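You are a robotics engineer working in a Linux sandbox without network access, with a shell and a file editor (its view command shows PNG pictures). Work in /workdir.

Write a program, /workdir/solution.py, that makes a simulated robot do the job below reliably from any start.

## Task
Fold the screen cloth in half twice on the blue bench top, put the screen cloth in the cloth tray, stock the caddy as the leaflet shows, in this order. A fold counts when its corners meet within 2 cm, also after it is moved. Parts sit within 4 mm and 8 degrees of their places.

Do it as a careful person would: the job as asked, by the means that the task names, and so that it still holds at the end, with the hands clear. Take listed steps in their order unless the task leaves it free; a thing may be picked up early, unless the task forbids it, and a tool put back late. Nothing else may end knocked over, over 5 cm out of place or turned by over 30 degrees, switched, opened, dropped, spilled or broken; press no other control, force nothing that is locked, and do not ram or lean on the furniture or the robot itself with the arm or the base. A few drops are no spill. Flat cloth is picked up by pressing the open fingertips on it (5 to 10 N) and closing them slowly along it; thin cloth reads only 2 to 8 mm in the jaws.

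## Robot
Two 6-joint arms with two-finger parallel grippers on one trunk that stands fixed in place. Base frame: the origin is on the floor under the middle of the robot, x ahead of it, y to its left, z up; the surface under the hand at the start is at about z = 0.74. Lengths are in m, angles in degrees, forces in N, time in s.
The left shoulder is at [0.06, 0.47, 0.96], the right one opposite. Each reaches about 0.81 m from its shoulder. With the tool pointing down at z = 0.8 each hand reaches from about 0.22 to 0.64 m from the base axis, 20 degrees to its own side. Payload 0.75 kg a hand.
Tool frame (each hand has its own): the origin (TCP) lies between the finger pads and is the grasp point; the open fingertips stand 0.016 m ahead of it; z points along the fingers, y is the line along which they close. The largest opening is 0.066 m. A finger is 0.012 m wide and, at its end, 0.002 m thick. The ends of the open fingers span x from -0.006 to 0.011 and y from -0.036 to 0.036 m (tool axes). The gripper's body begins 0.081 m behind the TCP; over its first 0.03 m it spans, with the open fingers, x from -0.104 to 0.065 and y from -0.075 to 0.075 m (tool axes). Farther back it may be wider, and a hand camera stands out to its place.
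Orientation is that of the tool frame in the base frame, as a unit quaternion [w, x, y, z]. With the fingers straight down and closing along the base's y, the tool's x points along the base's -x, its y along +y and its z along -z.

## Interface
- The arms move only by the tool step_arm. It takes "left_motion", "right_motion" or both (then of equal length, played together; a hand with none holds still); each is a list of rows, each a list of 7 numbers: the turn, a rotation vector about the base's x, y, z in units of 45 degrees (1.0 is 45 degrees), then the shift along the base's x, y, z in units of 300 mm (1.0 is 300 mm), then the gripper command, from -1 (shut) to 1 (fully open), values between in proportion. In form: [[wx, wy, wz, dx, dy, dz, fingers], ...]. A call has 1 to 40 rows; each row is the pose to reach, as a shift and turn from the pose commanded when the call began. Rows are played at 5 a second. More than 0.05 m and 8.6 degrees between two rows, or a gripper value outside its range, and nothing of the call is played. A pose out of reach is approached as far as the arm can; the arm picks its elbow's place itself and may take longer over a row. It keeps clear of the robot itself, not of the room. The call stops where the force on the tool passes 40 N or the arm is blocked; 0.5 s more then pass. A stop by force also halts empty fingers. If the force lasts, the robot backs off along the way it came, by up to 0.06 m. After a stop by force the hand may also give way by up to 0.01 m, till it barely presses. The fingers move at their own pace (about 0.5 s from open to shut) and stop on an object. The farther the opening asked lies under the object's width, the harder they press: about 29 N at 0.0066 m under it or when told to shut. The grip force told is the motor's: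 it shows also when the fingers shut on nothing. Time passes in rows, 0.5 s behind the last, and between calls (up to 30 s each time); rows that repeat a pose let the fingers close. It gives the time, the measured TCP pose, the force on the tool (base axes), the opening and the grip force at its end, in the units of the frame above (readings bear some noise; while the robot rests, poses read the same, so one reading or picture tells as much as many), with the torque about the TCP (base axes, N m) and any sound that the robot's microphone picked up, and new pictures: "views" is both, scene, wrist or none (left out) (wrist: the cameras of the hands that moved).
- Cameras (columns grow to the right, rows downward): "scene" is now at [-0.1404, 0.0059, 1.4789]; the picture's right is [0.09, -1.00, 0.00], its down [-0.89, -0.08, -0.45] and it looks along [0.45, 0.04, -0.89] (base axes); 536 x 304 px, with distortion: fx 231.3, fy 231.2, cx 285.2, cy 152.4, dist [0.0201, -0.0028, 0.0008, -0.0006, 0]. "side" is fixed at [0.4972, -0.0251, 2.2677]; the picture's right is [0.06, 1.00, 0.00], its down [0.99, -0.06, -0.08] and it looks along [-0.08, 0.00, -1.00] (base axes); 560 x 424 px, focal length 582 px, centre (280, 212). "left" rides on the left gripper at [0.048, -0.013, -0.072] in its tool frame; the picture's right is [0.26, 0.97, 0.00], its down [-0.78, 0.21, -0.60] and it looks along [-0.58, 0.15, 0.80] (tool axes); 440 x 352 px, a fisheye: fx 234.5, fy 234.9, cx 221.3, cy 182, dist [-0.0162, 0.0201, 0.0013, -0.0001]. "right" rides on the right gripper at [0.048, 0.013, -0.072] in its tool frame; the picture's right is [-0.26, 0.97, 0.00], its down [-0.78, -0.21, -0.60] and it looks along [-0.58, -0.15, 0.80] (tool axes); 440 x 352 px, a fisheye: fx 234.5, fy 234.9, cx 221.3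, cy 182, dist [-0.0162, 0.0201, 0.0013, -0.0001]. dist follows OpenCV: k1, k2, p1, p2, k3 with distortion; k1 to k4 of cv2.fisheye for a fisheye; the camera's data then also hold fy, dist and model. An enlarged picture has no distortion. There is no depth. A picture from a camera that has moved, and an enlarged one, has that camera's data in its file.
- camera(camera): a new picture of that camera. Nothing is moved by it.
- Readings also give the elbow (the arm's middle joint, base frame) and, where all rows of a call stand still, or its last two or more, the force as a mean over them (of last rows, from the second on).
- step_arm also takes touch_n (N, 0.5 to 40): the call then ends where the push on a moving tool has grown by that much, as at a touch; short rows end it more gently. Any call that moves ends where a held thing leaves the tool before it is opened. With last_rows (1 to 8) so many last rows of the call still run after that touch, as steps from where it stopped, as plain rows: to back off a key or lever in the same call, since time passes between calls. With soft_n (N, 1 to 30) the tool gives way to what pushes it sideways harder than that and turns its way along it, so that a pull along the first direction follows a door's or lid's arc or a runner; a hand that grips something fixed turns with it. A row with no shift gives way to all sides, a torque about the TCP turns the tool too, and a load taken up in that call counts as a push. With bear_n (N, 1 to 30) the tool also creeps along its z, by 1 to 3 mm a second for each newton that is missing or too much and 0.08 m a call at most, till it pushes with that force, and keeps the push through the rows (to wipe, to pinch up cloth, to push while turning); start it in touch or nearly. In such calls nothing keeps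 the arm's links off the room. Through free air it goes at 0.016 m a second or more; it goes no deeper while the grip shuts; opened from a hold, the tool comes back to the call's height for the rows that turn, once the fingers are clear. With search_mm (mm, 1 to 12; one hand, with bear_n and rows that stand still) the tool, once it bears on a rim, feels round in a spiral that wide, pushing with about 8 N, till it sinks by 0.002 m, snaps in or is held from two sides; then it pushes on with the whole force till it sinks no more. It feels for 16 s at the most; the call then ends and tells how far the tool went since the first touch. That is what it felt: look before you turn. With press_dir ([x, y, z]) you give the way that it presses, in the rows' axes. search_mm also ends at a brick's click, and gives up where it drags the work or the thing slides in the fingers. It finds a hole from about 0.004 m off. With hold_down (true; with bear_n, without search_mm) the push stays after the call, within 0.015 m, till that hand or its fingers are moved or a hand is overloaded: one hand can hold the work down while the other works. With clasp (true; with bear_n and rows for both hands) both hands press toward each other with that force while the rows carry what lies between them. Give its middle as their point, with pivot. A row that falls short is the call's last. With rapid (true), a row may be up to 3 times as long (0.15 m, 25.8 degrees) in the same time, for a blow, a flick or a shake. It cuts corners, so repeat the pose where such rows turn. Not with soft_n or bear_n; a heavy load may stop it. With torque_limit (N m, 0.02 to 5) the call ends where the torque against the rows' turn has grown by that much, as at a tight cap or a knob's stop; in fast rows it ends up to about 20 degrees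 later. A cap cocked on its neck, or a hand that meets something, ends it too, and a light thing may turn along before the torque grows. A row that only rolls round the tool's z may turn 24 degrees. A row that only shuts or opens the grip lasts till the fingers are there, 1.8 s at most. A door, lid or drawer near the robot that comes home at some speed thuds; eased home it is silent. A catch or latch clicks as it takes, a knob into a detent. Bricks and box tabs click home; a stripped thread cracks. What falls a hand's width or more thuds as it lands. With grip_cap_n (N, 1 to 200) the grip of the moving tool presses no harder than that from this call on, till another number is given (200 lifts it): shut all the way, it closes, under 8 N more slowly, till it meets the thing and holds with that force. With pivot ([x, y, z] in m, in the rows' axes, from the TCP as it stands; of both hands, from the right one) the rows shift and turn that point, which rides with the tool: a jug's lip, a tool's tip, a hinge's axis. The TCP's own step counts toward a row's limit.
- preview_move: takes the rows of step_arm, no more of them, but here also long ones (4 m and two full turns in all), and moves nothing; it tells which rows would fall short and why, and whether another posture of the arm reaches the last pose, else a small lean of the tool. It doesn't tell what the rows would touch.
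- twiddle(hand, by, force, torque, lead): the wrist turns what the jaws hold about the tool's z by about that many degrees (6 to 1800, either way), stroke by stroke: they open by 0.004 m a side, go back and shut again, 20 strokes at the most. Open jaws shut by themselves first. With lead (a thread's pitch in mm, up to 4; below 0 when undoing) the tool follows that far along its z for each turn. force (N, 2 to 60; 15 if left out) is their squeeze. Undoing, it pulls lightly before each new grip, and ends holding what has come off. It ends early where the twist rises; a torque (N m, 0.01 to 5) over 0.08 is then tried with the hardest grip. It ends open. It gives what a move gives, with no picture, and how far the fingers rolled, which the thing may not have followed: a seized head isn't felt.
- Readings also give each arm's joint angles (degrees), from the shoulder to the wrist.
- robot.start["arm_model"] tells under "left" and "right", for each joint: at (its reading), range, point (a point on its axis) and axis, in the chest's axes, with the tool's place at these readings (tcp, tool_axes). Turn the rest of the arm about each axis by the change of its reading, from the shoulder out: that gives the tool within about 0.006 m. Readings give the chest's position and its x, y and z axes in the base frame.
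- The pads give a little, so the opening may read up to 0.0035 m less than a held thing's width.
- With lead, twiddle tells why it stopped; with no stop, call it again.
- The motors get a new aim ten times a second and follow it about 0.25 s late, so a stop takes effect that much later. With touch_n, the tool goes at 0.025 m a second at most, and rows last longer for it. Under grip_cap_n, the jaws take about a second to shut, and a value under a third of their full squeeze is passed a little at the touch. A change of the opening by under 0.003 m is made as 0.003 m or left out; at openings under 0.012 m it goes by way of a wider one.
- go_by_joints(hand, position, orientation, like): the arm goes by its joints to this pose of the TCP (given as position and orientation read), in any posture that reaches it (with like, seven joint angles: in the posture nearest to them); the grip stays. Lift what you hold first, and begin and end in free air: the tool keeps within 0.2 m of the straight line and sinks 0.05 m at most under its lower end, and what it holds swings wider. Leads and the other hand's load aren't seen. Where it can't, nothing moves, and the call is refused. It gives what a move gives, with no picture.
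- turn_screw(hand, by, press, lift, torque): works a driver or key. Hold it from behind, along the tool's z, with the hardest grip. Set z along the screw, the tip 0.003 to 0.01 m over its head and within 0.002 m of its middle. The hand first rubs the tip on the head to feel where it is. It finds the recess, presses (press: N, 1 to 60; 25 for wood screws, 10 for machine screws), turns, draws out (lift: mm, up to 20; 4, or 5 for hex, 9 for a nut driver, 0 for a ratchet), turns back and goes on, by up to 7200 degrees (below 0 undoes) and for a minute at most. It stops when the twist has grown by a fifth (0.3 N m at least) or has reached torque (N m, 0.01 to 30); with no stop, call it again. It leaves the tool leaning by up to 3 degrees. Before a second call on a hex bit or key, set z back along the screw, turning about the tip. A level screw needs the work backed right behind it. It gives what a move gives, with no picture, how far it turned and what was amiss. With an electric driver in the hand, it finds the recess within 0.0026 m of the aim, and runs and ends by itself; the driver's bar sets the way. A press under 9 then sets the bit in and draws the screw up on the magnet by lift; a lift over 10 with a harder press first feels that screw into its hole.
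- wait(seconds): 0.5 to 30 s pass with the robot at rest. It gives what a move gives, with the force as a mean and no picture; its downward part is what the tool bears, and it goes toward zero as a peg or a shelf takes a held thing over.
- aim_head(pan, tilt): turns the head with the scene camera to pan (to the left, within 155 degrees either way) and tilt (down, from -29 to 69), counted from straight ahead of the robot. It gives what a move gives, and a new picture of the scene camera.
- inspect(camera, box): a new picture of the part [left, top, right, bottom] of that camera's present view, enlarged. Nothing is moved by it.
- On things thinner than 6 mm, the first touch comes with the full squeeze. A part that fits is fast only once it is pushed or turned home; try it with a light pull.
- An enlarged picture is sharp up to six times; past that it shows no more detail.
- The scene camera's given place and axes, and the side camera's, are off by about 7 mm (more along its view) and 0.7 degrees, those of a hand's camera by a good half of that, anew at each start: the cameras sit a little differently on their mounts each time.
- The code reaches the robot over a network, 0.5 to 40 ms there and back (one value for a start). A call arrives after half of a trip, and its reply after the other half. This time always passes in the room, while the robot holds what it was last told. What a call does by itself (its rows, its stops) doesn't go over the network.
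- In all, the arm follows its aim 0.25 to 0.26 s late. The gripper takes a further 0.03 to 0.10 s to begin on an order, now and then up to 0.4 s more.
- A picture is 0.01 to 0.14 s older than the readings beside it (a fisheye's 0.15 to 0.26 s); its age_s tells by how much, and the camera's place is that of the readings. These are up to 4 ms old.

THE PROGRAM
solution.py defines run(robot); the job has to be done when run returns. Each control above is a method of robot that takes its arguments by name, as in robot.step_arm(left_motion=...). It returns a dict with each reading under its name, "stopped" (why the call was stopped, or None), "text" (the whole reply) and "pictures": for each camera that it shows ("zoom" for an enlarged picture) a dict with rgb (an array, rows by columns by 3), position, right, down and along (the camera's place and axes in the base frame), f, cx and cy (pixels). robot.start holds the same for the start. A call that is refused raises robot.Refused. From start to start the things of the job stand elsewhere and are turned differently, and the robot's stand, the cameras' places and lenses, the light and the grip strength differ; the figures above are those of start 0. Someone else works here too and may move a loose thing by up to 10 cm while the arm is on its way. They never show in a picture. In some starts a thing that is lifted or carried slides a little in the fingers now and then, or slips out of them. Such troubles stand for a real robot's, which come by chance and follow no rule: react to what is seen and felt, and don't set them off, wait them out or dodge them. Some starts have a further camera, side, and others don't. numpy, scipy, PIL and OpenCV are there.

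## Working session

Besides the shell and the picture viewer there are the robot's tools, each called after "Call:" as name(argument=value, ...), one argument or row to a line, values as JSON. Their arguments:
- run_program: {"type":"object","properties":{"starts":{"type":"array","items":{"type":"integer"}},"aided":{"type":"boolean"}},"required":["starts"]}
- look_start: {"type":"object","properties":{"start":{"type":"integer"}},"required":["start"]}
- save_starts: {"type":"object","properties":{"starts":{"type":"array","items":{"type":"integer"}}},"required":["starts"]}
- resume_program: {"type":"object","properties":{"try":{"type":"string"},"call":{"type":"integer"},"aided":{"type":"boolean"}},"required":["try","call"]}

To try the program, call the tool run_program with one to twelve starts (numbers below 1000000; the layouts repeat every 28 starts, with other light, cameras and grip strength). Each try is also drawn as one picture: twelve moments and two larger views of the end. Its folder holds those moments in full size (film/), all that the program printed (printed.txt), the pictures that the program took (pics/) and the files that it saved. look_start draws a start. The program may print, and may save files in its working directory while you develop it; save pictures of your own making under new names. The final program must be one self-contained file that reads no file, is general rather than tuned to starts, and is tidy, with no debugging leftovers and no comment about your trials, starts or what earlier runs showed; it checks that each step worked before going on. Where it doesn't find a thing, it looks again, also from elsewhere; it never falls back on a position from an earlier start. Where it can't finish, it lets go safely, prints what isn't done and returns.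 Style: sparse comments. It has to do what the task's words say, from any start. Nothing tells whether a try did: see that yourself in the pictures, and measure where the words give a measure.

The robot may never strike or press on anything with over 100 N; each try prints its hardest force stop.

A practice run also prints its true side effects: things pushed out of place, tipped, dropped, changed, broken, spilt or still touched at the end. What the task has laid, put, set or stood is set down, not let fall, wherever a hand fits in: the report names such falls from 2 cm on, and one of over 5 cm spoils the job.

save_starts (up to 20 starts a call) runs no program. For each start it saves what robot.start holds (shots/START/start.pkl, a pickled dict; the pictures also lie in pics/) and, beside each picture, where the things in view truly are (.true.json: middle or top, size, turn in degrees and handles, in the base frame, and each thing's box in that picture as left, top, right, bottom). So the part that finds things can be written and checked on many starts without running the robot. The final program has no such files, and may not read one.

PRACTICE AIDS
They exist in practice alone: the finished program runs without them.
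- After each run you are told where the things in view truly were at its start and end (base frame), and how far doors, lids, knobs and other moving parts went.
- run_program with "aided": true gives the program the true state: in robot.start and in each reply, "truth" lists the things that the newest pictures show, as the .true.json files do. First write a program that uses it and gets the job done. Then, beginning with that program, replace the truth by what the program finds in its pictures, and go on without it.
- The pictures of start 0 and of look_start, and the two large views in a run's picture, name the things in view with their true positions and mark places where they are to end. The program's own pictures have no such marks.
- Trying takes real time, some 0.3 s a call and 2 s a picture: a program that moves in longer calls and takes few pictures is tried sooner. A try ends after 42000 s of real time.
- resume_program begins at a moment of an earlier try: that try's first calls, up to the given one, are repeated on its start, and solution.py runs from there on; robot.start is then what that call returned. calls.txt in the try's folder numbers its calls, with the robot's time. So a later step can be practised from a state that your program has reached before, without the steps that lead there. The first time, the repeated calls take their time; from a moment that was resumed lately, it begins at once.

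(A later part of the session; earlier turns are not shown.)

View /workdir/runs/298_start575/film.png

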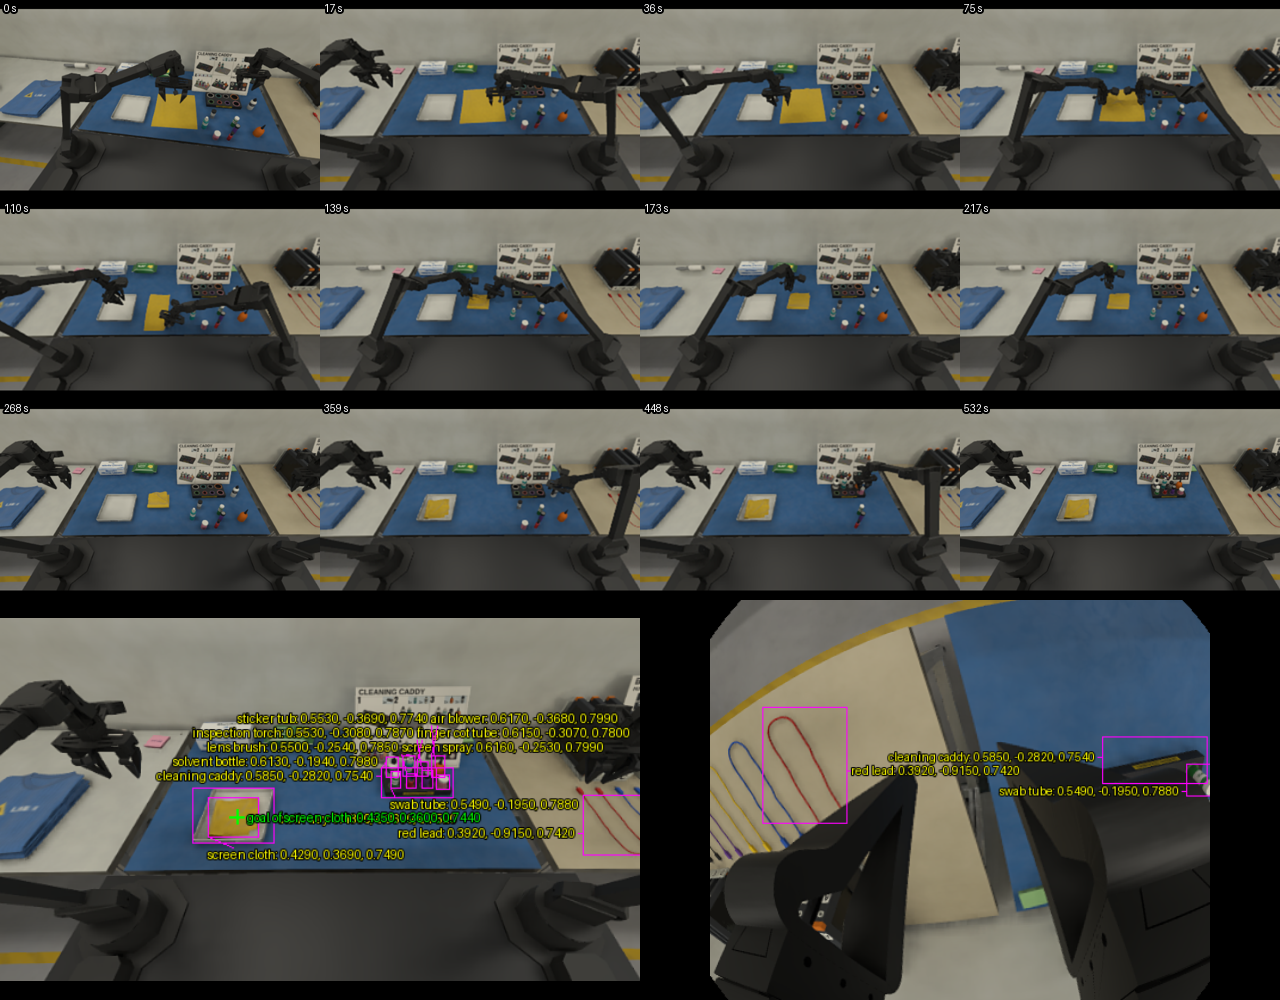

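```bash
cd /workdir && cat tools/mont.py; ls runs/298_start575/pics | grep png | tr '\n' ' '; echo; sed -n 60,200p runs/298_start575/calls.txt | cut -c1-150
```

```text
import sys,cv2,numpy as np
def mont(ims,cols,scale=1.0,labels=None):
    ims=[cv2.resize(i,None,fx=scale,fy=scale,interpolation=cv2.INTER_CUBIC if scale>1 else cv2.INTER_AREA) for i in ims]
    h=max(i.shape[0] for i in ims); w=max(i.shape[1] for i in ims)
    rows=(len(ims)+cols-1)//cols
    M=np.zeros((rows*h,cols*w,3),np.uint8)
    for k,i in enumerate(ims):
        r,c=divmod(k,cols); M[r*h:r*h+i.shape[0],c*w:c*w+i.shape[1]]=i
        if labels: cv2.putText(M,str(labels[k]),(c*w+3,r*h+14),0,0.5,(0,0,255),1)
    return M
if __name__=='__main__':
    out,cols,scale=sys.argv[1],int(sys.argv[2]),float(sys.argv[3]); fs=sys.argv[4:]
    cv2.imwrite(out,mont([cv2.imread(f) for f in fs],cols,scale,[ '/'.join(f.split('/')[-3::2]) for f in fs]))
000_left.png 000_right.png 000_scene.png 000_side.png 002_scene.png 003_scene.png 004_zoom.png 007_right.png 009_right.png 012_right.png 014_right.png 017_zoom.png 018_scene.png 019_zoom.png 022_left.png 024_left.png 027_left.png 029_left.png 032_zoom.png 033_zoom.png 035_zoom.png 038_right.png 040_scene.png 041_zoom.png 044_zoom.png 045_left.png 046_right.png 048_zoom.png 074_zoom.png 076_left.png 082_left.png 091_left.png 093_left.png 100_right.png 115_left.png 116_zoom.png 124_left.png 125_zoom.png 132_left.png 134_left.png 136_left.png 143_left.png 144_zoom.png 151_left.png 153_zoom.png 160_left.png 162_left.png 164_left.png 170_left.png 171_zoom.png 181_left.png 182_zoom.png 185_zoom.png 186_scene.png 187_zoom.png 190_left.png 195_left.png 204_zoom.png 205_scene.png 206_zoom.png 208_left.png 209_zoom.png 215_left.png 216_zoom.png 220_zoom.png 222_right.png 224_right.png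 226_right.png 230_right.png 232_right.png 234_right.png 236_right.png 238_right.png 242_right.png 244_right.png 247_right.png 250_right.png 252_right.png 254_right.png 258_right.png 261_right.png 263_right.png 267_right.png 269_right.png 271_right.png 276_right.png 278_right.png 280_right.png 283_right.png 285_right.png 287_right.png 292_right.png 294_right.png 296_right.png 299_right.png 301_right.png 303_right.png 306_right.png 310_right.png 312_right.png 314_right.png 317_right.png 319_right.png 321_right.png 324_right.png 328_right.png 330_right.png 332_right.png 336_right.png 338_right.png 340_right.png 345_right.png 347_right.png 349_right.png 352_right.png 354_right.png 356_right.png 361_right.png 
60 110.1 s inspect
61 112.7 s step_arm
62 112.7 s camera
63 114.6 s step_arm
64 115.4 s step_arm
65 116.1 s step_arm
66 117.1 s step_arm
67 117.1 s camera
68 120.6 s step_arm
69 121.8 s step_arm
70 124.5 s step_arm
71 126.4 s step_arm
72 128.1 s step_arm
73 131.1 s step_arm
74 131.1 s camera
75 134.9 s step_arm
76 134.9 s camera
77 137.7 s step_arm
78 138.9 s step_arm
79 140.3 s step_arm
80 141.6 s step_arm
81 143.6 s step_arm
82 143.6 s camera
83 145.2 s step_arm
84 146.7 s step_arm
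85 148.4 s step_arm
86 154.6 s step_arm
87 156.8 s step_arm
88 159.5 s step_arm
89 160.2 s step_arm
90 161.0 s step_arm
91 161.7 s step_arm
92 163.7 s step_arm
93 165.4 s step_arm
94 165.4 s camera
95 165.5 s inspect
96 167.3 s step_arm
97 169.7 s step_arm
98 170.4 s step_arm
99 171.2 s step_arm
100 173.1 s step_arm
101 175.0 s step_arm
102 175.1 s camera
103 175.1 s inspect
104 183.0 s step_arm
105 184.9 s step_arm
106 185.7 s step_arm
107 188.6 s step_arm
108 190.2 s step_arm
109 190.2 s camera
110 191.5 s step_arm
111 191.6 s camera
112 192.5 s step_arm
113 192.5 s camera
114 193.7 s step_arm
115 195.4 s step_arm
116 198.0 s step_arm
117 206.2 s step_arm
118 206.2 s camera
119 206.2 s inspect
120 208.3 s step_arm
121 211.7 s step_arm
122 212.4 s step_arm
123 213.1 s step_arm
124 215.1 s step_arm
125 217.0 s step_arm
126 217.1 s camera
127 217.1 s inspect
128 225.0 s step_arm
129 226.9 s step_arm
130 227.6 s step_arm
131 230.6 s step_arm
132 232.1 s step_arm
133 232.2 s camera
134 233.9 s step_arm
135 233.9 s camera
136 235.5 s step_arm
137 235.5 s camera
138 236.9 s step_arm
139 238.6 s step_arm
140 241.2 s step_arm
141 249.3 s step_arm
142 249.4 s camera
143 249.4 s inspect
144 251.3 s step_arm
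145 254.4 s step_arm
146 255.2 s step_arm
147 255.9 s step_arm
148 256.6 s step_arm
149 257.4 s step_arm
150 258.1 s step_arm
151 260.1 s step_arm
152 261.8 s step_arm
153 261.8 s camera
154 261.9 s inspect
155 267.5 s step_arm
156 267.6 s inspect
157 267.7 s camera
158 267.7 s inspect
159 272.1 s step_arm
160 274.2 s step_arm
161 274.2 s camera
162 276.4 s step_arm
163 277.2 s step_arm
164 278.0 s step_arm
165 278.9 s step_arm
166 279.0 s camera
167 281.9 s step_arm
168 288.1 s step_arm
169 294.1 s step_arm
170 295.2 s step_arm
171 297.8 s step_arm
172 301.1 s step_arm
173 301.1 s inspect
174 301.3 s camera
175 301.3 s inspect
176 306.1 s step_arm
177 306.1 s camera
178 306.1 s inspect
179 307.8 s step_arm
180 310.1 s step_arm
181 310.9 s step_arm
182 312.8 s step_arm
183 314.6 s step_arm
184 314.6 s camera
185 314.6 s inspect
186 320.1 s step_arm
187 321.3 s step_arm
188 321.3 s inspect
189 324.3 s step_arm
190 324.3 s camera
191 329.4 s step_arm
192 329.5 s camera
193 332.5 s step_arm
194 332.5 s camera
195 334.8 s step_arm
196 339.1 s step_arm
197 339.2 s camera
198 342.1 s step_arm
199 342.1 s camera
200 343.2 s step_arm
```

```bash
cd /workdir && P=runs/298_start575/pics && python3 tools/mont.py /tmp/m575.png 4 0.9 $P/076_left.png $P/091_left.png $P/093_left.png $P/100_right.png $P/115_left.png $P/116_zoom.png $P/125_zoom.png $P/144_zoom.png $P/153_zoom.png $P/171_zoom.png $P/182_zoom.png $P/216_zoom.png
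```

```text
(no output)
```

View /tmp/m575.png

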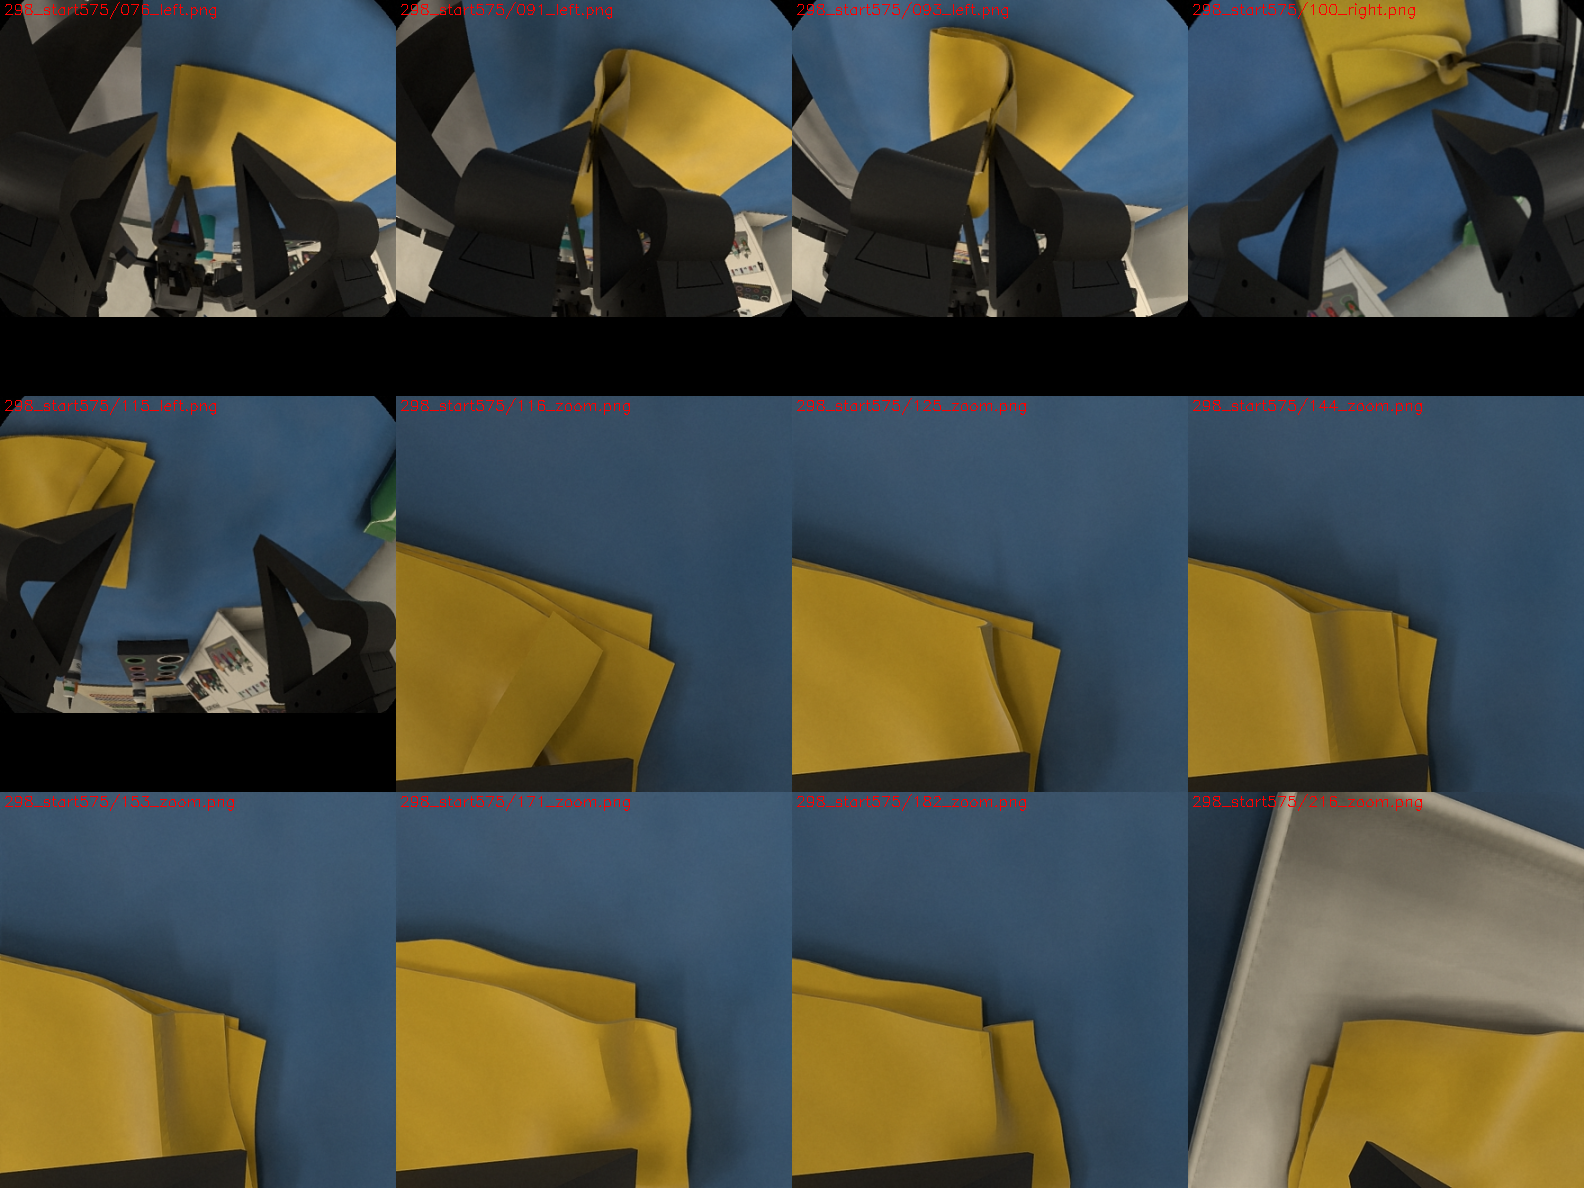

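```bash
cd /workdir && cp solution.py sol_298.py; ls tools | tr '\n' ' '; ls -t *.py | head -30 | tr '\n' ' '
```

```text
adv.py an1.py an17.py an2.py an3.py an4.py an42.py an42b.py an42c.py an42d.py an42e.py an44.py an45.py an45b.py an45c.py an46.py an46b.py an46c.py an46d.py an49.py an5.py an52.py an53.py an6.py an7.py an70.py an71.py an72.py an73.py an74.py an75.py an76.py an77.py an78.py an79.py an8.py an80.py an81.py an82.py an83.py an84.py an85.py an86.py an87.py arg.sh arg2.sh blow.py cam.py cm.py cor.py cs.sh ed.py final.py hv.py kin.py lint.py mk.sh mont.py notch.py notch2.py off.py opt.py opt2.py ost.py ov.py pat.py pl2.py pl3.py pl4.py pl5.py pl6.py pm.py r55.sh r60.sh rr.py ru.sh se.sh seq.py t_tips.py t_tips2.py tab.py tab2.py tap.py tk.py tk2.py tr.sh tray.py zm.py sol_298.py solution.py sol_283.py sol_273.py sol_251.py sol_209.py 
```

```bash
cd /workdir && cat tools/mk.sh; grep -n "note(" src/*.py ?_*.py 2>/dev/null | cut -c1-220 | tail -40; cat runs/297_start*/printed.txt | head -60 | cut -c1-260
```

```text
#!/bin/sh
cd /workdir; cat src/[a-g]_*.py exp/dbg.py exp/h1.py "$@" > solution.py; python3 tools/lint.py
src/e_parts.py:172:            note("in", self.part, (rig.pose("right") - pose)[:3] * 1000, rig.reading["right_force"])
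src/e_parts.py:190:                note("left", part, part.evidence([view], bench.hole(part)))
src/e_parts.py:214:                note("trouble", self.part, trouble)
src/f_cloth.py:126:        note("web", rig.gap("right") * 1000, shift * 1000)
src/f_cloth.py:128:        note("slid", (rig.pose("right") - end)[:3] * 1000, rig.reading["right_force"], rig.reading["left_force"])
src/f_cloth.py:129:        note("look", "right")
src/f_cloth.py:151:    note("plan", frame.origin * 1000, frame.angle, merit * 1000, [part.name for part in blocking])
src/f_cloth.py:191:        note("down", *[line.local(tip_of(rig.pose(hand))) * 1000 - [side * (length - 0.036) * 500, 0] for hand, side in zip(HANDS, (1, -1))])
src/f_cloth.py:198:        note("pinch", [rig.gap(hand) for hand in HANDS], *[line.local(tip_of(rig.pose(hand))) * 1000 - [side * (length - 0.036) * 500, 0] for hand, side in zip(HANDS, (1, -1))], poses["right"][4], (tip
src/f_cloth.py:239:    note("hang", over)
src/f_cloth.py:244:    note("laid", [rig.gap(hand) for hand in HANDS])
src/f_cloth.py:269:        note("land", (finger - [edge, t]) * 1000, beyond and beyond * 1000, (tip_of(pose)[2] - BENCH) * 1000, pose[5])
src/f_cloth.py:283:    note("near", corner * 1000, float(lower[1] * 1000))
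src/f_cloth.py:295:    note("cloth", frame, "f1", rig.gap("left") * 1000)
src/f_cloth.py:299:    note("closed", rig.gap("left") * 1000)
src/f_cloth.py:302:        note("firm", rig.gap("left") * 1000)
src/f_cloth.py:306:        note("again", rig.gap("left") * 1000)
src/f_cloth.py:312:    note("lifted", rig.gap("left") * 1000)
src/f_cloth.py:332:            note("cloth", frame, "take", rig.gap("left") * 1000, float(left_lying))
src/f_cloth.py:338:        note("cloth", frame, "f1", 0.0)
src/f_cloth.py:347:    note("cling", *[float(sample(cloth, view.pixel(p + beside * [1, side, 1] @ R.T)).mean()) for side in (-1, 1)])
src/f_cloth.py:364:            note("look", "right")
src/f_cloth.py:381:    note("cloth", frame, "f1", near, far, [edge_near(rim, [s, -0.075], -V, 0.03) for s in (-0.05, 0.11)])
src/f_cloth.py:384:    note("save", "strip", None, frame, near)
src/f_cloth.py:390:    note("cloth", frame, "far", far, seen)
src/f_cloth.py:397:    note("cloth", frame, "held", frame.local(tip_of(rig.pose("left"))) - far)
src/f_cloth.py:410:    note("cloth", frame, "tap")
src/f_cloth.py:428:    note("crease", beyond and beyond * 1000)
src/f_cloth.py:432:    note("cloth", packet, "land")
src/f_cloth.py:440:    note("cloth", packet, "hold", hold, rig.gap("left") * 1000)
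src/f_cloth.py:450:    note("cloth", goal, "down", rig.gap("left") * 1000)
src/f_cloth.py:512:    note("cloth", frame, "pinched", rig.gap("left") * 1000)
src/f_cloth.py:516:        note("cloth", frame, "slid", [-0.003, slid])
src/f_cloth.py:528:    note("cloth", frame, "first", rim, top - rim)
src/f_cloth.py:535:        note("cloth", frame, "seen", rim, top - rim, overhang * 1000, norm(top - goal) * 1000)
src/f_cloth.py:542:        note("cloth", frame, "drawn", rim, top - rim)
src/g_run.py:19:    note("cloth", frame, "f2")
src/g_run.py:22:    note("save", "packet", bench, frame, corner, overhang)
src/g_run.py:25:    note("save", "tray", bench, frame)
src/g_run.py:49:        note("FAILED", trouble)
Stopped: end. Not done: x.
Stopped: end. Not done: x.
Stopped: end. Not done: x.
Stopped: end. Not done: x.
Stopped: end. Not done: x.
Stopped: end. Not done: x.
Stopped: end. Not done: x.
Stopped: end. Not done: x.
Stopped: end. Not done: x.
Stopped: end. Not done: x.
Stopped: end. Not done: x.
Stopped: end. Not done: x.
```

```bash
cd /workdir && cat exp/dbg.py | head -80; cat tools/cor.py; ls runs | wc -l; ls runs | tail -100 | tr '\n' ' '; ls runs/297_start560 runs/297_start560/pics | head -40; cat runs/298_start575/pics/153_zoom.json
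```

```text
import os,time,pickle
np.set_printoptions(precision=4,suppress=True,linewidth=200)
_LOG=open('log.txt','w',buffering=1)
def log(*a): print(*a,file=_LOG)
START=int(os.getcwd().split('start')[-1].split('_')[0]); K=START//28
class Spy:
    def __init__(s,rb): s.rb=rb; s.start=rb.start; s.Refused=rb.Refused; s.T={t['name']:t for t in rb.start.get('truth',[])}; s.T0=dict(s.T); s.n=0
    def __getattr__(s,n):
        def f(**k):
            r=getattr(s.rb,n)(**k); s.n+=1
            for t in r.get('truth',[]) or []:
                o=s.T.get(t['name']); key='centre' if 'centre' in t else 'top'
                if o and key in t and t['name']!='screen cloth' and abs(o[key][2]-t[key][2])<0.002 and abs(t[key][2]-s.T0.get(t['name'],o)[key][2])<0.002 and np.hypot(*(np.array(o[key])-t[key])[:2])>0.008: log('MOVED call',s.n,t['name'],o[key],t[key])
                if o and t['name']=='screen cloth' and min(o['lies_open'],t['lies_open'])>0.95 and np.hypot(*(np.array(o[key])-t[key])[:2])>0.008: log('MOVED call',s.n,t['name'],o[key],t[key])
                s.T[t['name']]=t
            if r.get('stopped'): log('STOP call',s.n,r['stopped'])
            elif n=='step_arm' and any(w in r['text'] for w in('short','reach','could not','limit')): log('SHORT call',s.n,[l[max(0,max(l.find(w) for w in('short','reach','limit'))-100):][:200] for l in r['text'].split('\n') if any(w in l for w in('short','reach','could not','limit'))][0][-200:])
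            return r
        return f
def st(rig,tag,*hs):
    for h in hs or HANDS: log(tag,'#',rig.robot.n,h,rig.pose(h).round(3),'gap',rig.gap(h),'F',rig.reading[h+'_force'],rig.reading[h+'_grip_force'])
def tc(rig): return np.array(rig.robot.T['screen cloth']['own_corners'])

"""corrector table"""
import sys,re,glob,numpy as np
P=lambda l:np.array([[int(x) for x in p.split()] for p in re.findall(r'\(([^)]*)\)',l)])
B=lambda l:[np.array([float(x) for x in p.split()]) for p in re.findall(r'\[([^]]*)\]',l)]
for r in sys.argv[1:]:
  for d in sorted(glob.glob(f'/workdir/runs/{r}_*')):
    L=[l for l in open(d+'/log.txt') if l.startswith('C ')]
    for i,l in enumerate(L):
        if l.startswith('C pinched'):
            s=[x for x in L[:i] if x.startswith('C seen')][-1]; k=[x for x in L[i:i+4] if x.startswith('C slid')][-1]; dr=[x for x in L[i:] if x.startswith('C drawn')]; e=[x for x in L[i:] if x.startswith('C seen')]
            if not e: continue
            rim=B(s)[0]; oh=float(s.split()[-2]); g=rim[0]-0.7*oh; b,n=B(k)[0][[0,-1]]; c3=P(k)[3]
            f=lambda l:'%s %s %s'%(tuple(P(l)[1].tolist()),tuple(P(l)[2].tolist()),re.search(r'max (\d+)',l)[1])
            print(r,d[-3:],'T' if c3[2] else 'B',f(s),'g',l.split()[-1],'c1',P(k)[1][0],'slid',(c3-P(s)[3])[:2],'rel %.0f abs %.0f'%(g+n-b-c3[0],g+n-c3[0]),'->',tuple(P(dr[0])[2].tolist()),'->',f(e[0]))
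850
276_start474 277_start480 278_start430 278_start463 278_start474 278_start477 278_start480 278_start484 278_start498 278_start504 278_start506 278_start511 278_start513 278_start519 279_start521 279_start522 279_start523 279_start524 279_start525 279_start526 279_start527 279_start528 279_start530 279_start531 279_start532 279_start533 280_start524 281_start474 282_start525 283_start534 283_start535 283_start536 283_start537 283_start538 283_start539 283_start540 283_start541 283_start542 283_start543 283_start544 283_start545 284_start530 285_start506 286_start530 287_start506 288_start530 289_start530 290_start530 291_start480 291_start506 291_start511 291_start513 291_start519 291_start523 291_start524 291_start525 291_start528 291_start530 291_start537 291_start539 292_start511 292_start524 292_start537 292_start539 292_start546 292_start547 292_start548 292_start549 292_start550 292_start551 292_start553 292_start554 293_start551 294_start526 295_start523 296_start480 297_start506 297_start532 297_start551 297_start552 297_start555 297_start556 297_start558 297_start559 297_start560 297_start561 297_start563 297_start564 298_start565 298_start566 298_start567 298_start568 298_start569 298_start570 298_start571 298_start572 298_start573 298_start574 298_start575 298_start576 runs/297_start560:
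calls.txt
film
film.png
k_004z.pkl
k_006r.pkl
k_008r.pkl
k_010r.pkl
k_012r.pkl
k_014z.pkl
k_016z.pkl
k_018l.pkl
k_020l.pkl
k_022l.pkl
k_024l.pkl
k_026z.pkl
k_027z.pkl
k_029z.pkl
k_031r.pkl
k_034z.pkl
k_036r.pkl
k_038r.pkl
k_042r.pkl
k_049z.pkl
k_051z.pkl
k_052l.pkl
k_053r.pkl
k_055z.pkl
k_065z.pkl
k_070z.pkl
k_071z.pkl
k_074l.pkl
k_079l.pkl
k_081z.pkl
k_087l.pkl
k_088z.pkl
k_090l.pkl
k_091z.pkl
k_094z.pkl
k_098r.pkl
{"position": [0.5645, 0.1812, 0.8804], "right": [0.9556, 0.1715, 0.2395], "down": [-0.0447, -0.7193, 0.6933], "along": [0.2911, -0.6732, -0.6797], "f": 442.5, "cx": 421.2, "cy": 523.7, "age_s": 0.201}
```

```bash
cd /workdir; grep -l layer_corners tools/*.py
```

```text
(no output)
```

```bash
cd /workdir && cat tools/pat.py; python3 tools/cor.py 219 220 226 238 241 245 246 247 248 269 270 271 272 278 279 291 292 297 2>&1 | cut -c1-200; for r in 251 252 273 283 298; do python3 tools/pat.py $r; done
```

```text
"""from clean runs: looks (L=see_corners), corrections (D), transfer (T)"""
import sys,glob,re
for r in sys.argv[1:]:
  for d in sorted(glob.glob(f'/workdir/runs/{r}_*')):
    s=''.join(l.split()[3][0] for l in open(d+'/calls.txt'))
    out=[]
    for m in re.finditer(r'(?<=s)ci(?=s)|(?<=sss)cscsc(?=ssssci)|(?<=s)ici(?=s)',s):
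        if m.start()<60: continue
        out.append({'ci':'L','cscsc':'D','ici':'T'}[m[0]]+str(m.end()))
    print(d[-3:],' '.join(out))
219 452 T (6, 9, 11) (-10, 10, 15) 21 g 2.4 c1 5 slid [-17   6] rel 10 abs 15 -> (-4, 10, 14) -> (5, 10, 7) (-3, 12, 8) 15
220 337 T (0, 5, 18) (-12, 8, 13) 19 g 2.4 c1 4 slid [-15   4] rel 11 abs 15 -> (-1, 9, 10) -> (7, 9, 11) (-6, 11, 6) 16
220 358 T (4, 10, 13) (-10, 7, 14) 19 g 2.7 c1 7 slid [-14  -3] rel -5 abs -0 -> (-14, 10, 7) -> (8, 9, 11) (-11, 11, 11) 21
220 358 T (8, 9, 11) (-11, 11, 11) 21 g 2.3 c1 8 slid [-14   5] rel 11 abs 6 -> (-4, 11, 7) -> (9, 11, 6) (4, 12, 6) 15
220 452 T (6, 2, 11) (-9, 6, 15) 18 g 2.4 c1 5 slid [-16   2] rel 7 abs 11 -> (-7, 3, 15) -> (6, 2, 10) (-8, 8, 5) 16
220 459 T (-1, 20, 9) (-19, 25, 4) 32 g 2.3 c1 -3 slid [-20   6] rel 8 abs 12 -> (-18, 20, 0) -> (-1, 21, 6) (-18, 20, 0) 27
220 463 T (-17, 30, 15) (-30, 33, 10) 46 g 2.4 c1 -18 slid [-23   8] rel 4 abs 7 -> (-23, 30, 8) -> (-13, 31, 6) (-24, 31, 7) 40
220 464 T (6, 5, 8) (-10, 7, 15) 19 g 2.5 c1 6 slid [-11   4] rel 7 abs 7 -> (-11, 0, 28) -> (6, 4, 6) (-5, 6, 15) 17
220 465 T (2, 7, 13) (-11, 5, 16) 20 g 2.3 c1 2 slid [-22   7] rel 8 abs 13 -> (-8, 4, 15) -> (4, 8, 9) (-11, 6, 12) 17
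220 465 T (4, 8, 9) (-11, 6, 12) 17 g 9.7 c1 4 slid [-13   2] rel 2 abs 8 -> (-7, 6, 15) -> (5, 9, 8) (4, 1, 10) 13
226 358 T (5, 7, 5) (-10, 8, 15) 20 g 1.5 c1 7 slid [-6 -1] rel -5 abs -2 -> (-11, 15, 16) -> (7, 5, 4) (-10, 15, 15) 23
226 358 T (7, 5, 4) (-10, 15, 15) 23 g 2.7 c1 -15 slid [-10   3] rel 10 abs 2 -> (-2, 16, 15) -> (4, 8, 1) (-2, 17, 4) 18
226 460 T (5, 2, 11) (-9, 3, 15) 18 g 2.4 c1 6 slid [-16   3] rel 3 abs 9 -> (-6, 3, 12) -> (5, 2, 9) (-10, 6, 8) 16
226 463 T (-9, 15, 17) (-18, 10, 14) 27 g 2.4 c1 -8 slid [-2  0] rel -10 abs -2 -> (-24, 20, 6) -> (-8, 16, 17) (-18, 19, 10) 28
226 463 T (-24, 21, 14) (-37, 26, 4) 45 g 2.4 c1 -21 slid [-18   8] rel 7 abs 4 -> (-16, 22, 12) -> (-19, 22, 6) (-17, 24, 8) 31
226 463 T (-19, 22, 6) (-17, 24, 8) 31 g 5.4 c1 -21 slid [-6 10] rel 11 abs 8 -> (-10, 15, 6) -> (-9, 20, 2) (-13, 21, 4) 28
238 459 T (4, 3, 12) (-12, 7, 14) 20 g 2.3 c1 3 slid [-17   2] rel 2 abs 5 -> (-15, 4, 6) -> (4, 4, 12) (-12, 6, 11) 17
238 459 T (4, 4, 12) (-12, 6, 11) 17 g 3.7 c1 -19 slid [-6  5] rel -3 abs 0 -> (-7, 6, 13) -> (1, 3, 4) (-1, -3, 11) 17
238 466 T (1, 11, 11) (-13, 12, 15) 23 g 2.4 c1 2 slid [-13   2] rel -1 abs 3 -> (-9, 8, 13) -> (3, 11, 10) (-10, 12, 10) 19
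238 467 T (5, 7, 10) (-10, 11, 14) 20 g 4.1 c1 -11 slid [-7 12] rel 5 abs 8 -> (-11, 0, 19) -> (3, 0, 8) (-9, 2, 8) 12
241 474 B (1, 5, 3) (-13, 1, 8) 20 g 2.9 c1 -17 slid [ 0 -1] rel 4 abs 4 -> (0, 10, 23) -> (9, 11, 3) (-1, 14, 9) 17
241 474 T (4, 16, 2) (-12, 21, 7) 25 g 2.9 c1 -13 slid [-9  4] rel 6 abs 3 -> (-7, 18, 11) -> (4, 20, 0) (-5, 20, 3) 21
241 476 T (8, 3, 3) (-9, 6, 10) 19 g 2.8 c1 -25 slid [10 -5] rel -6 abs -3 -> (-19, 16, 37) -> (-10, 3, 3) (-20, 15, 37) 45
245 476 T (8, 4, 3) (-9, 7, 10) 19 g 3.1 c1 -17 slid [ 8 -6] rel 2 abs -1 -> (-14, 9, 45) -> (-17, 10, 3) (4, 13, 29) 34
246 466 T (1, 10, 11) (-13, 12, 15) 23 g 2.2 c1 2 slid [-18   3] rel 6 abs 3 -> (-17, 11, 9) -> (1, 10, 12) (-10, 13, 9) 19
247 358 T (5, 8, 5) (-10, 9, 15) 20 g 2.7 c1 6 slid [-12   2] rel 9 abs 6 -> (-10, 8, 9) -> (6, 6, 5) (-11, 8, 4) 17
248 459 T (4, 4, 12) (-12, 7, 14) 20 g 2.3 c1 5 slid [-13  -4] rel -4 abs -7 -> (-9, 11, 11) -> (6, 3, 9) (-2, 13, 10) 17
269 466 T (1, 10, 11) (-12, 12, 15) 23 g 2.2 c1 2 slid [-18   3] rel 5 abs 2 -> (-4, 12, 15) -> (4, 11, 8) (-3, 13, 9) 16
270 459 T (4, 3, 12) (-12, 7, 14) 20 g 2.3 c1 4 slid [-15   0] rel 2 abs -1 -> (-12, 4, 7) -> (5, 3, 11) (-8, 0, 9) 15
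270 459 T (5, 3, 11) (-8, 0, 9) 15 g 3.5 c1 -12 slid [-8  2] rel 4 abs 1 -> (-1, 3, 7) -> (6, -9, 4) (3, 10, 8) 20
272 476 T (8, 4, 3) (-9, 6, 10) 18 g 3.1 c1 -16 slid [-1  1] rel 2 abs -1 -> (0, 6, 25) -> (4, -11, 3) (3, 4, 20) 23
278 430 T (7, 0, 15) (-6, -3, 15) 18 g 2.4 c1 8 slid [-22   3] rel 13 abs 10 -> (-5, 3, 10) -> (9, 0, 11) (3, -2, 11) 14
278 498 T (8, -2, 3) (-8, 1, 16) 21 g 1.9 c1 9 slid [-10   1] rel 8 abs 5 -> (0, 1, 17) -> (8, -2, 3) (1, 0, 16) 16
279 523 T (10, -1, 6) (-6, 0, 16) 19 g 2.4 c1 11 slid [-15   3] rel 11 abs 8 -> (-5, 2, 10) -> (10, -2, 4) (2, -4, 11) 14
279 523 T (10, -2, 4) (2, -4, 11) 14 g 3.5 c1 -22 slid [-9  0] rel -3 abs -6 -> (3, 4, 23) -> (-12, -3, 3) (27, 12, 2) 42
279 527 T (5, 5, 15) (-11, 7, 14) 19 g 2.4 c1 6 slid [-13   3] rel 19 abs 16 -> (-4, 6, 20) -> (7, 8, 11) (1, 7, 14) 16
279 530 T (8, 3, 12) (-8, 5, 13) 24 g 3.7 c1 -6 slid [-14   4] rel 5 abs 2 -> (-18, 8, 29) -> (8, 5, 9) (-5, 12, 17) 23
291 506 T (2, -1, 8) (-13, 6, 6) 17 g 3.0 c1 -20 slid [-2  0] rel 2 abs -0 -> (-3, -1, 17) -> (-5, -1, 3) (9, -3, 6) 14
291 524 B (25, -2, 4) (-17, 7, 17) 45 g 3.7 c1 -4 slid [-2  0] rel 4 abs 1 -> (-23, 13, 28) -> (11, 18, 5) (-5, 24, 22) 33
291 525 T (4, 2, 10) (-11, 5, 16) 20 g 2.3 c1 4 slid [-17   1] rel 5 abs 2 -> (-9, 1, 6) -> (4, 2, 10) (-8, 2, 7) 13
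292 537 T (6, 4, 10) (-11, 7, 15) 20 g 2.2 c1 5 slid [-4  2] rel 7 abs 4 -> (-8, 5, 19) -> (5, 3, 10) (-4, 6, 14) 16
485 L96 L104 T108 T125 L128 L136
486 L106 L113 T117 T134 L137 L145
487 L93 L101 T105 T122 L125 L133
488 L91 L100 T104 T122 L125 L134 D144 L150 L158
489 L97 L104 T108 T125 L128 L137
490 L122 L131 T135 T152 L155 L164 D175 L181 L193
491 L89 L96 T100 T117 L120 L127
492 L95 L104 T108 T127 L130 L138
493 L93 L103 T107 T124 L127 L135
494 L108 L117 T121 T138 L141 L150
495 L128 L136 T140 T157 L160 L169
496 L96 L104 T108 T125 L128 L137
497 L67 L130 L139 T143 T161 L164 L172
498 L115 L125 D135 L141 L148 D159 L165 L176 T180 T197 L200 L210 D221 L227 L234
499 L109 L117 T121 T138 L141 L150
500 L87 L95 T99 T116 L119 L128
501 
502 L91 L99 D109 L115 L122 T126 T144 L147 L155 D165 L171 L179
503 L97 L106 T110 T127 L130 L139
504 L111 L119 D130 L136 L143 T147 T164 L167 L176 D187 L193 L200
505 L93 L101 T105 T122 L125 L133 D144 L150 L158
506 L96 L104 T108 T125 L128 L135
507 L98 L107 T111 T128 L131 L140 D151 L157 L167 D178 L184 L192 L195
508 L123 L133 T137 T154 L157 L165
509 L118 L126 T130 T148 L151 L159 D170 L176 L187
510 L110 L118 T122 T139 L142 L150
511 L101 L110 T114 T132 L135 L144
512 L121 L130 T134 T151 L154 L162
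513 L115 L123 D133 L139 L149 T153 T170 L173 L183
514 L107 L115 T119 T137 L140 L147
515 L97 L105 T109 T126 L129 L137 D148 L154 L161
516 L90 L98 T102 T119 L122 L129
517 L95 L103 T107 T124 L127 L136 D147 L153 L161
518 L110 L119 T123 T140 L143 L151 D162 L168 L177
519 L110 L119 T123 T140 L143 L146 L155
520 L93 L101 T105 T122 L125 L132
534 L100 L107 T111 T128 L131 L139
535 L91 L99 T103 T120 L123 L131
536 L63 L121 L129 T133 T150 L153 L160
537 L62 L119 L127 T131 T149 L152 L160
538 L109 L117 T121 T138 L141 L148
539 L95 L103 T107 T124 L127 L136
540 L114 L124 T128 T145 L148 L157
541 L88 L96 T100 T118 L121 L130
542 L94 L104 T108 T125 L128 L136
543 L94 L102 T106 T123 L126 L134
544 L91 L100 T104 T121 L124 L132
545 L97 L105 T109 T126 L129 L137
565 L117 L126 T130 T147 L150 L158
566 L109 L117 T121 T138 L141 L149
567 L92 L101 T105 T122 L125 L134
568 L112 L120 T124 T141 L144 L153
569 L89 L98 T102 T119 L122 L130
570 L104 L112 T116 T133 L136 L144
571 L96 L104 T108 T125 L128 L136
572 L95 L103 T107 T124 L127 L135
573 L93 L102 T106 T135 L138 L146
574 L117 L127 T131 T155 L158 L167
575 L95 L103 D113 L119 L127 D137 L143 L154 T158 T175 L178 L185
576 L97 L106 T110 T127 L130 L138
```

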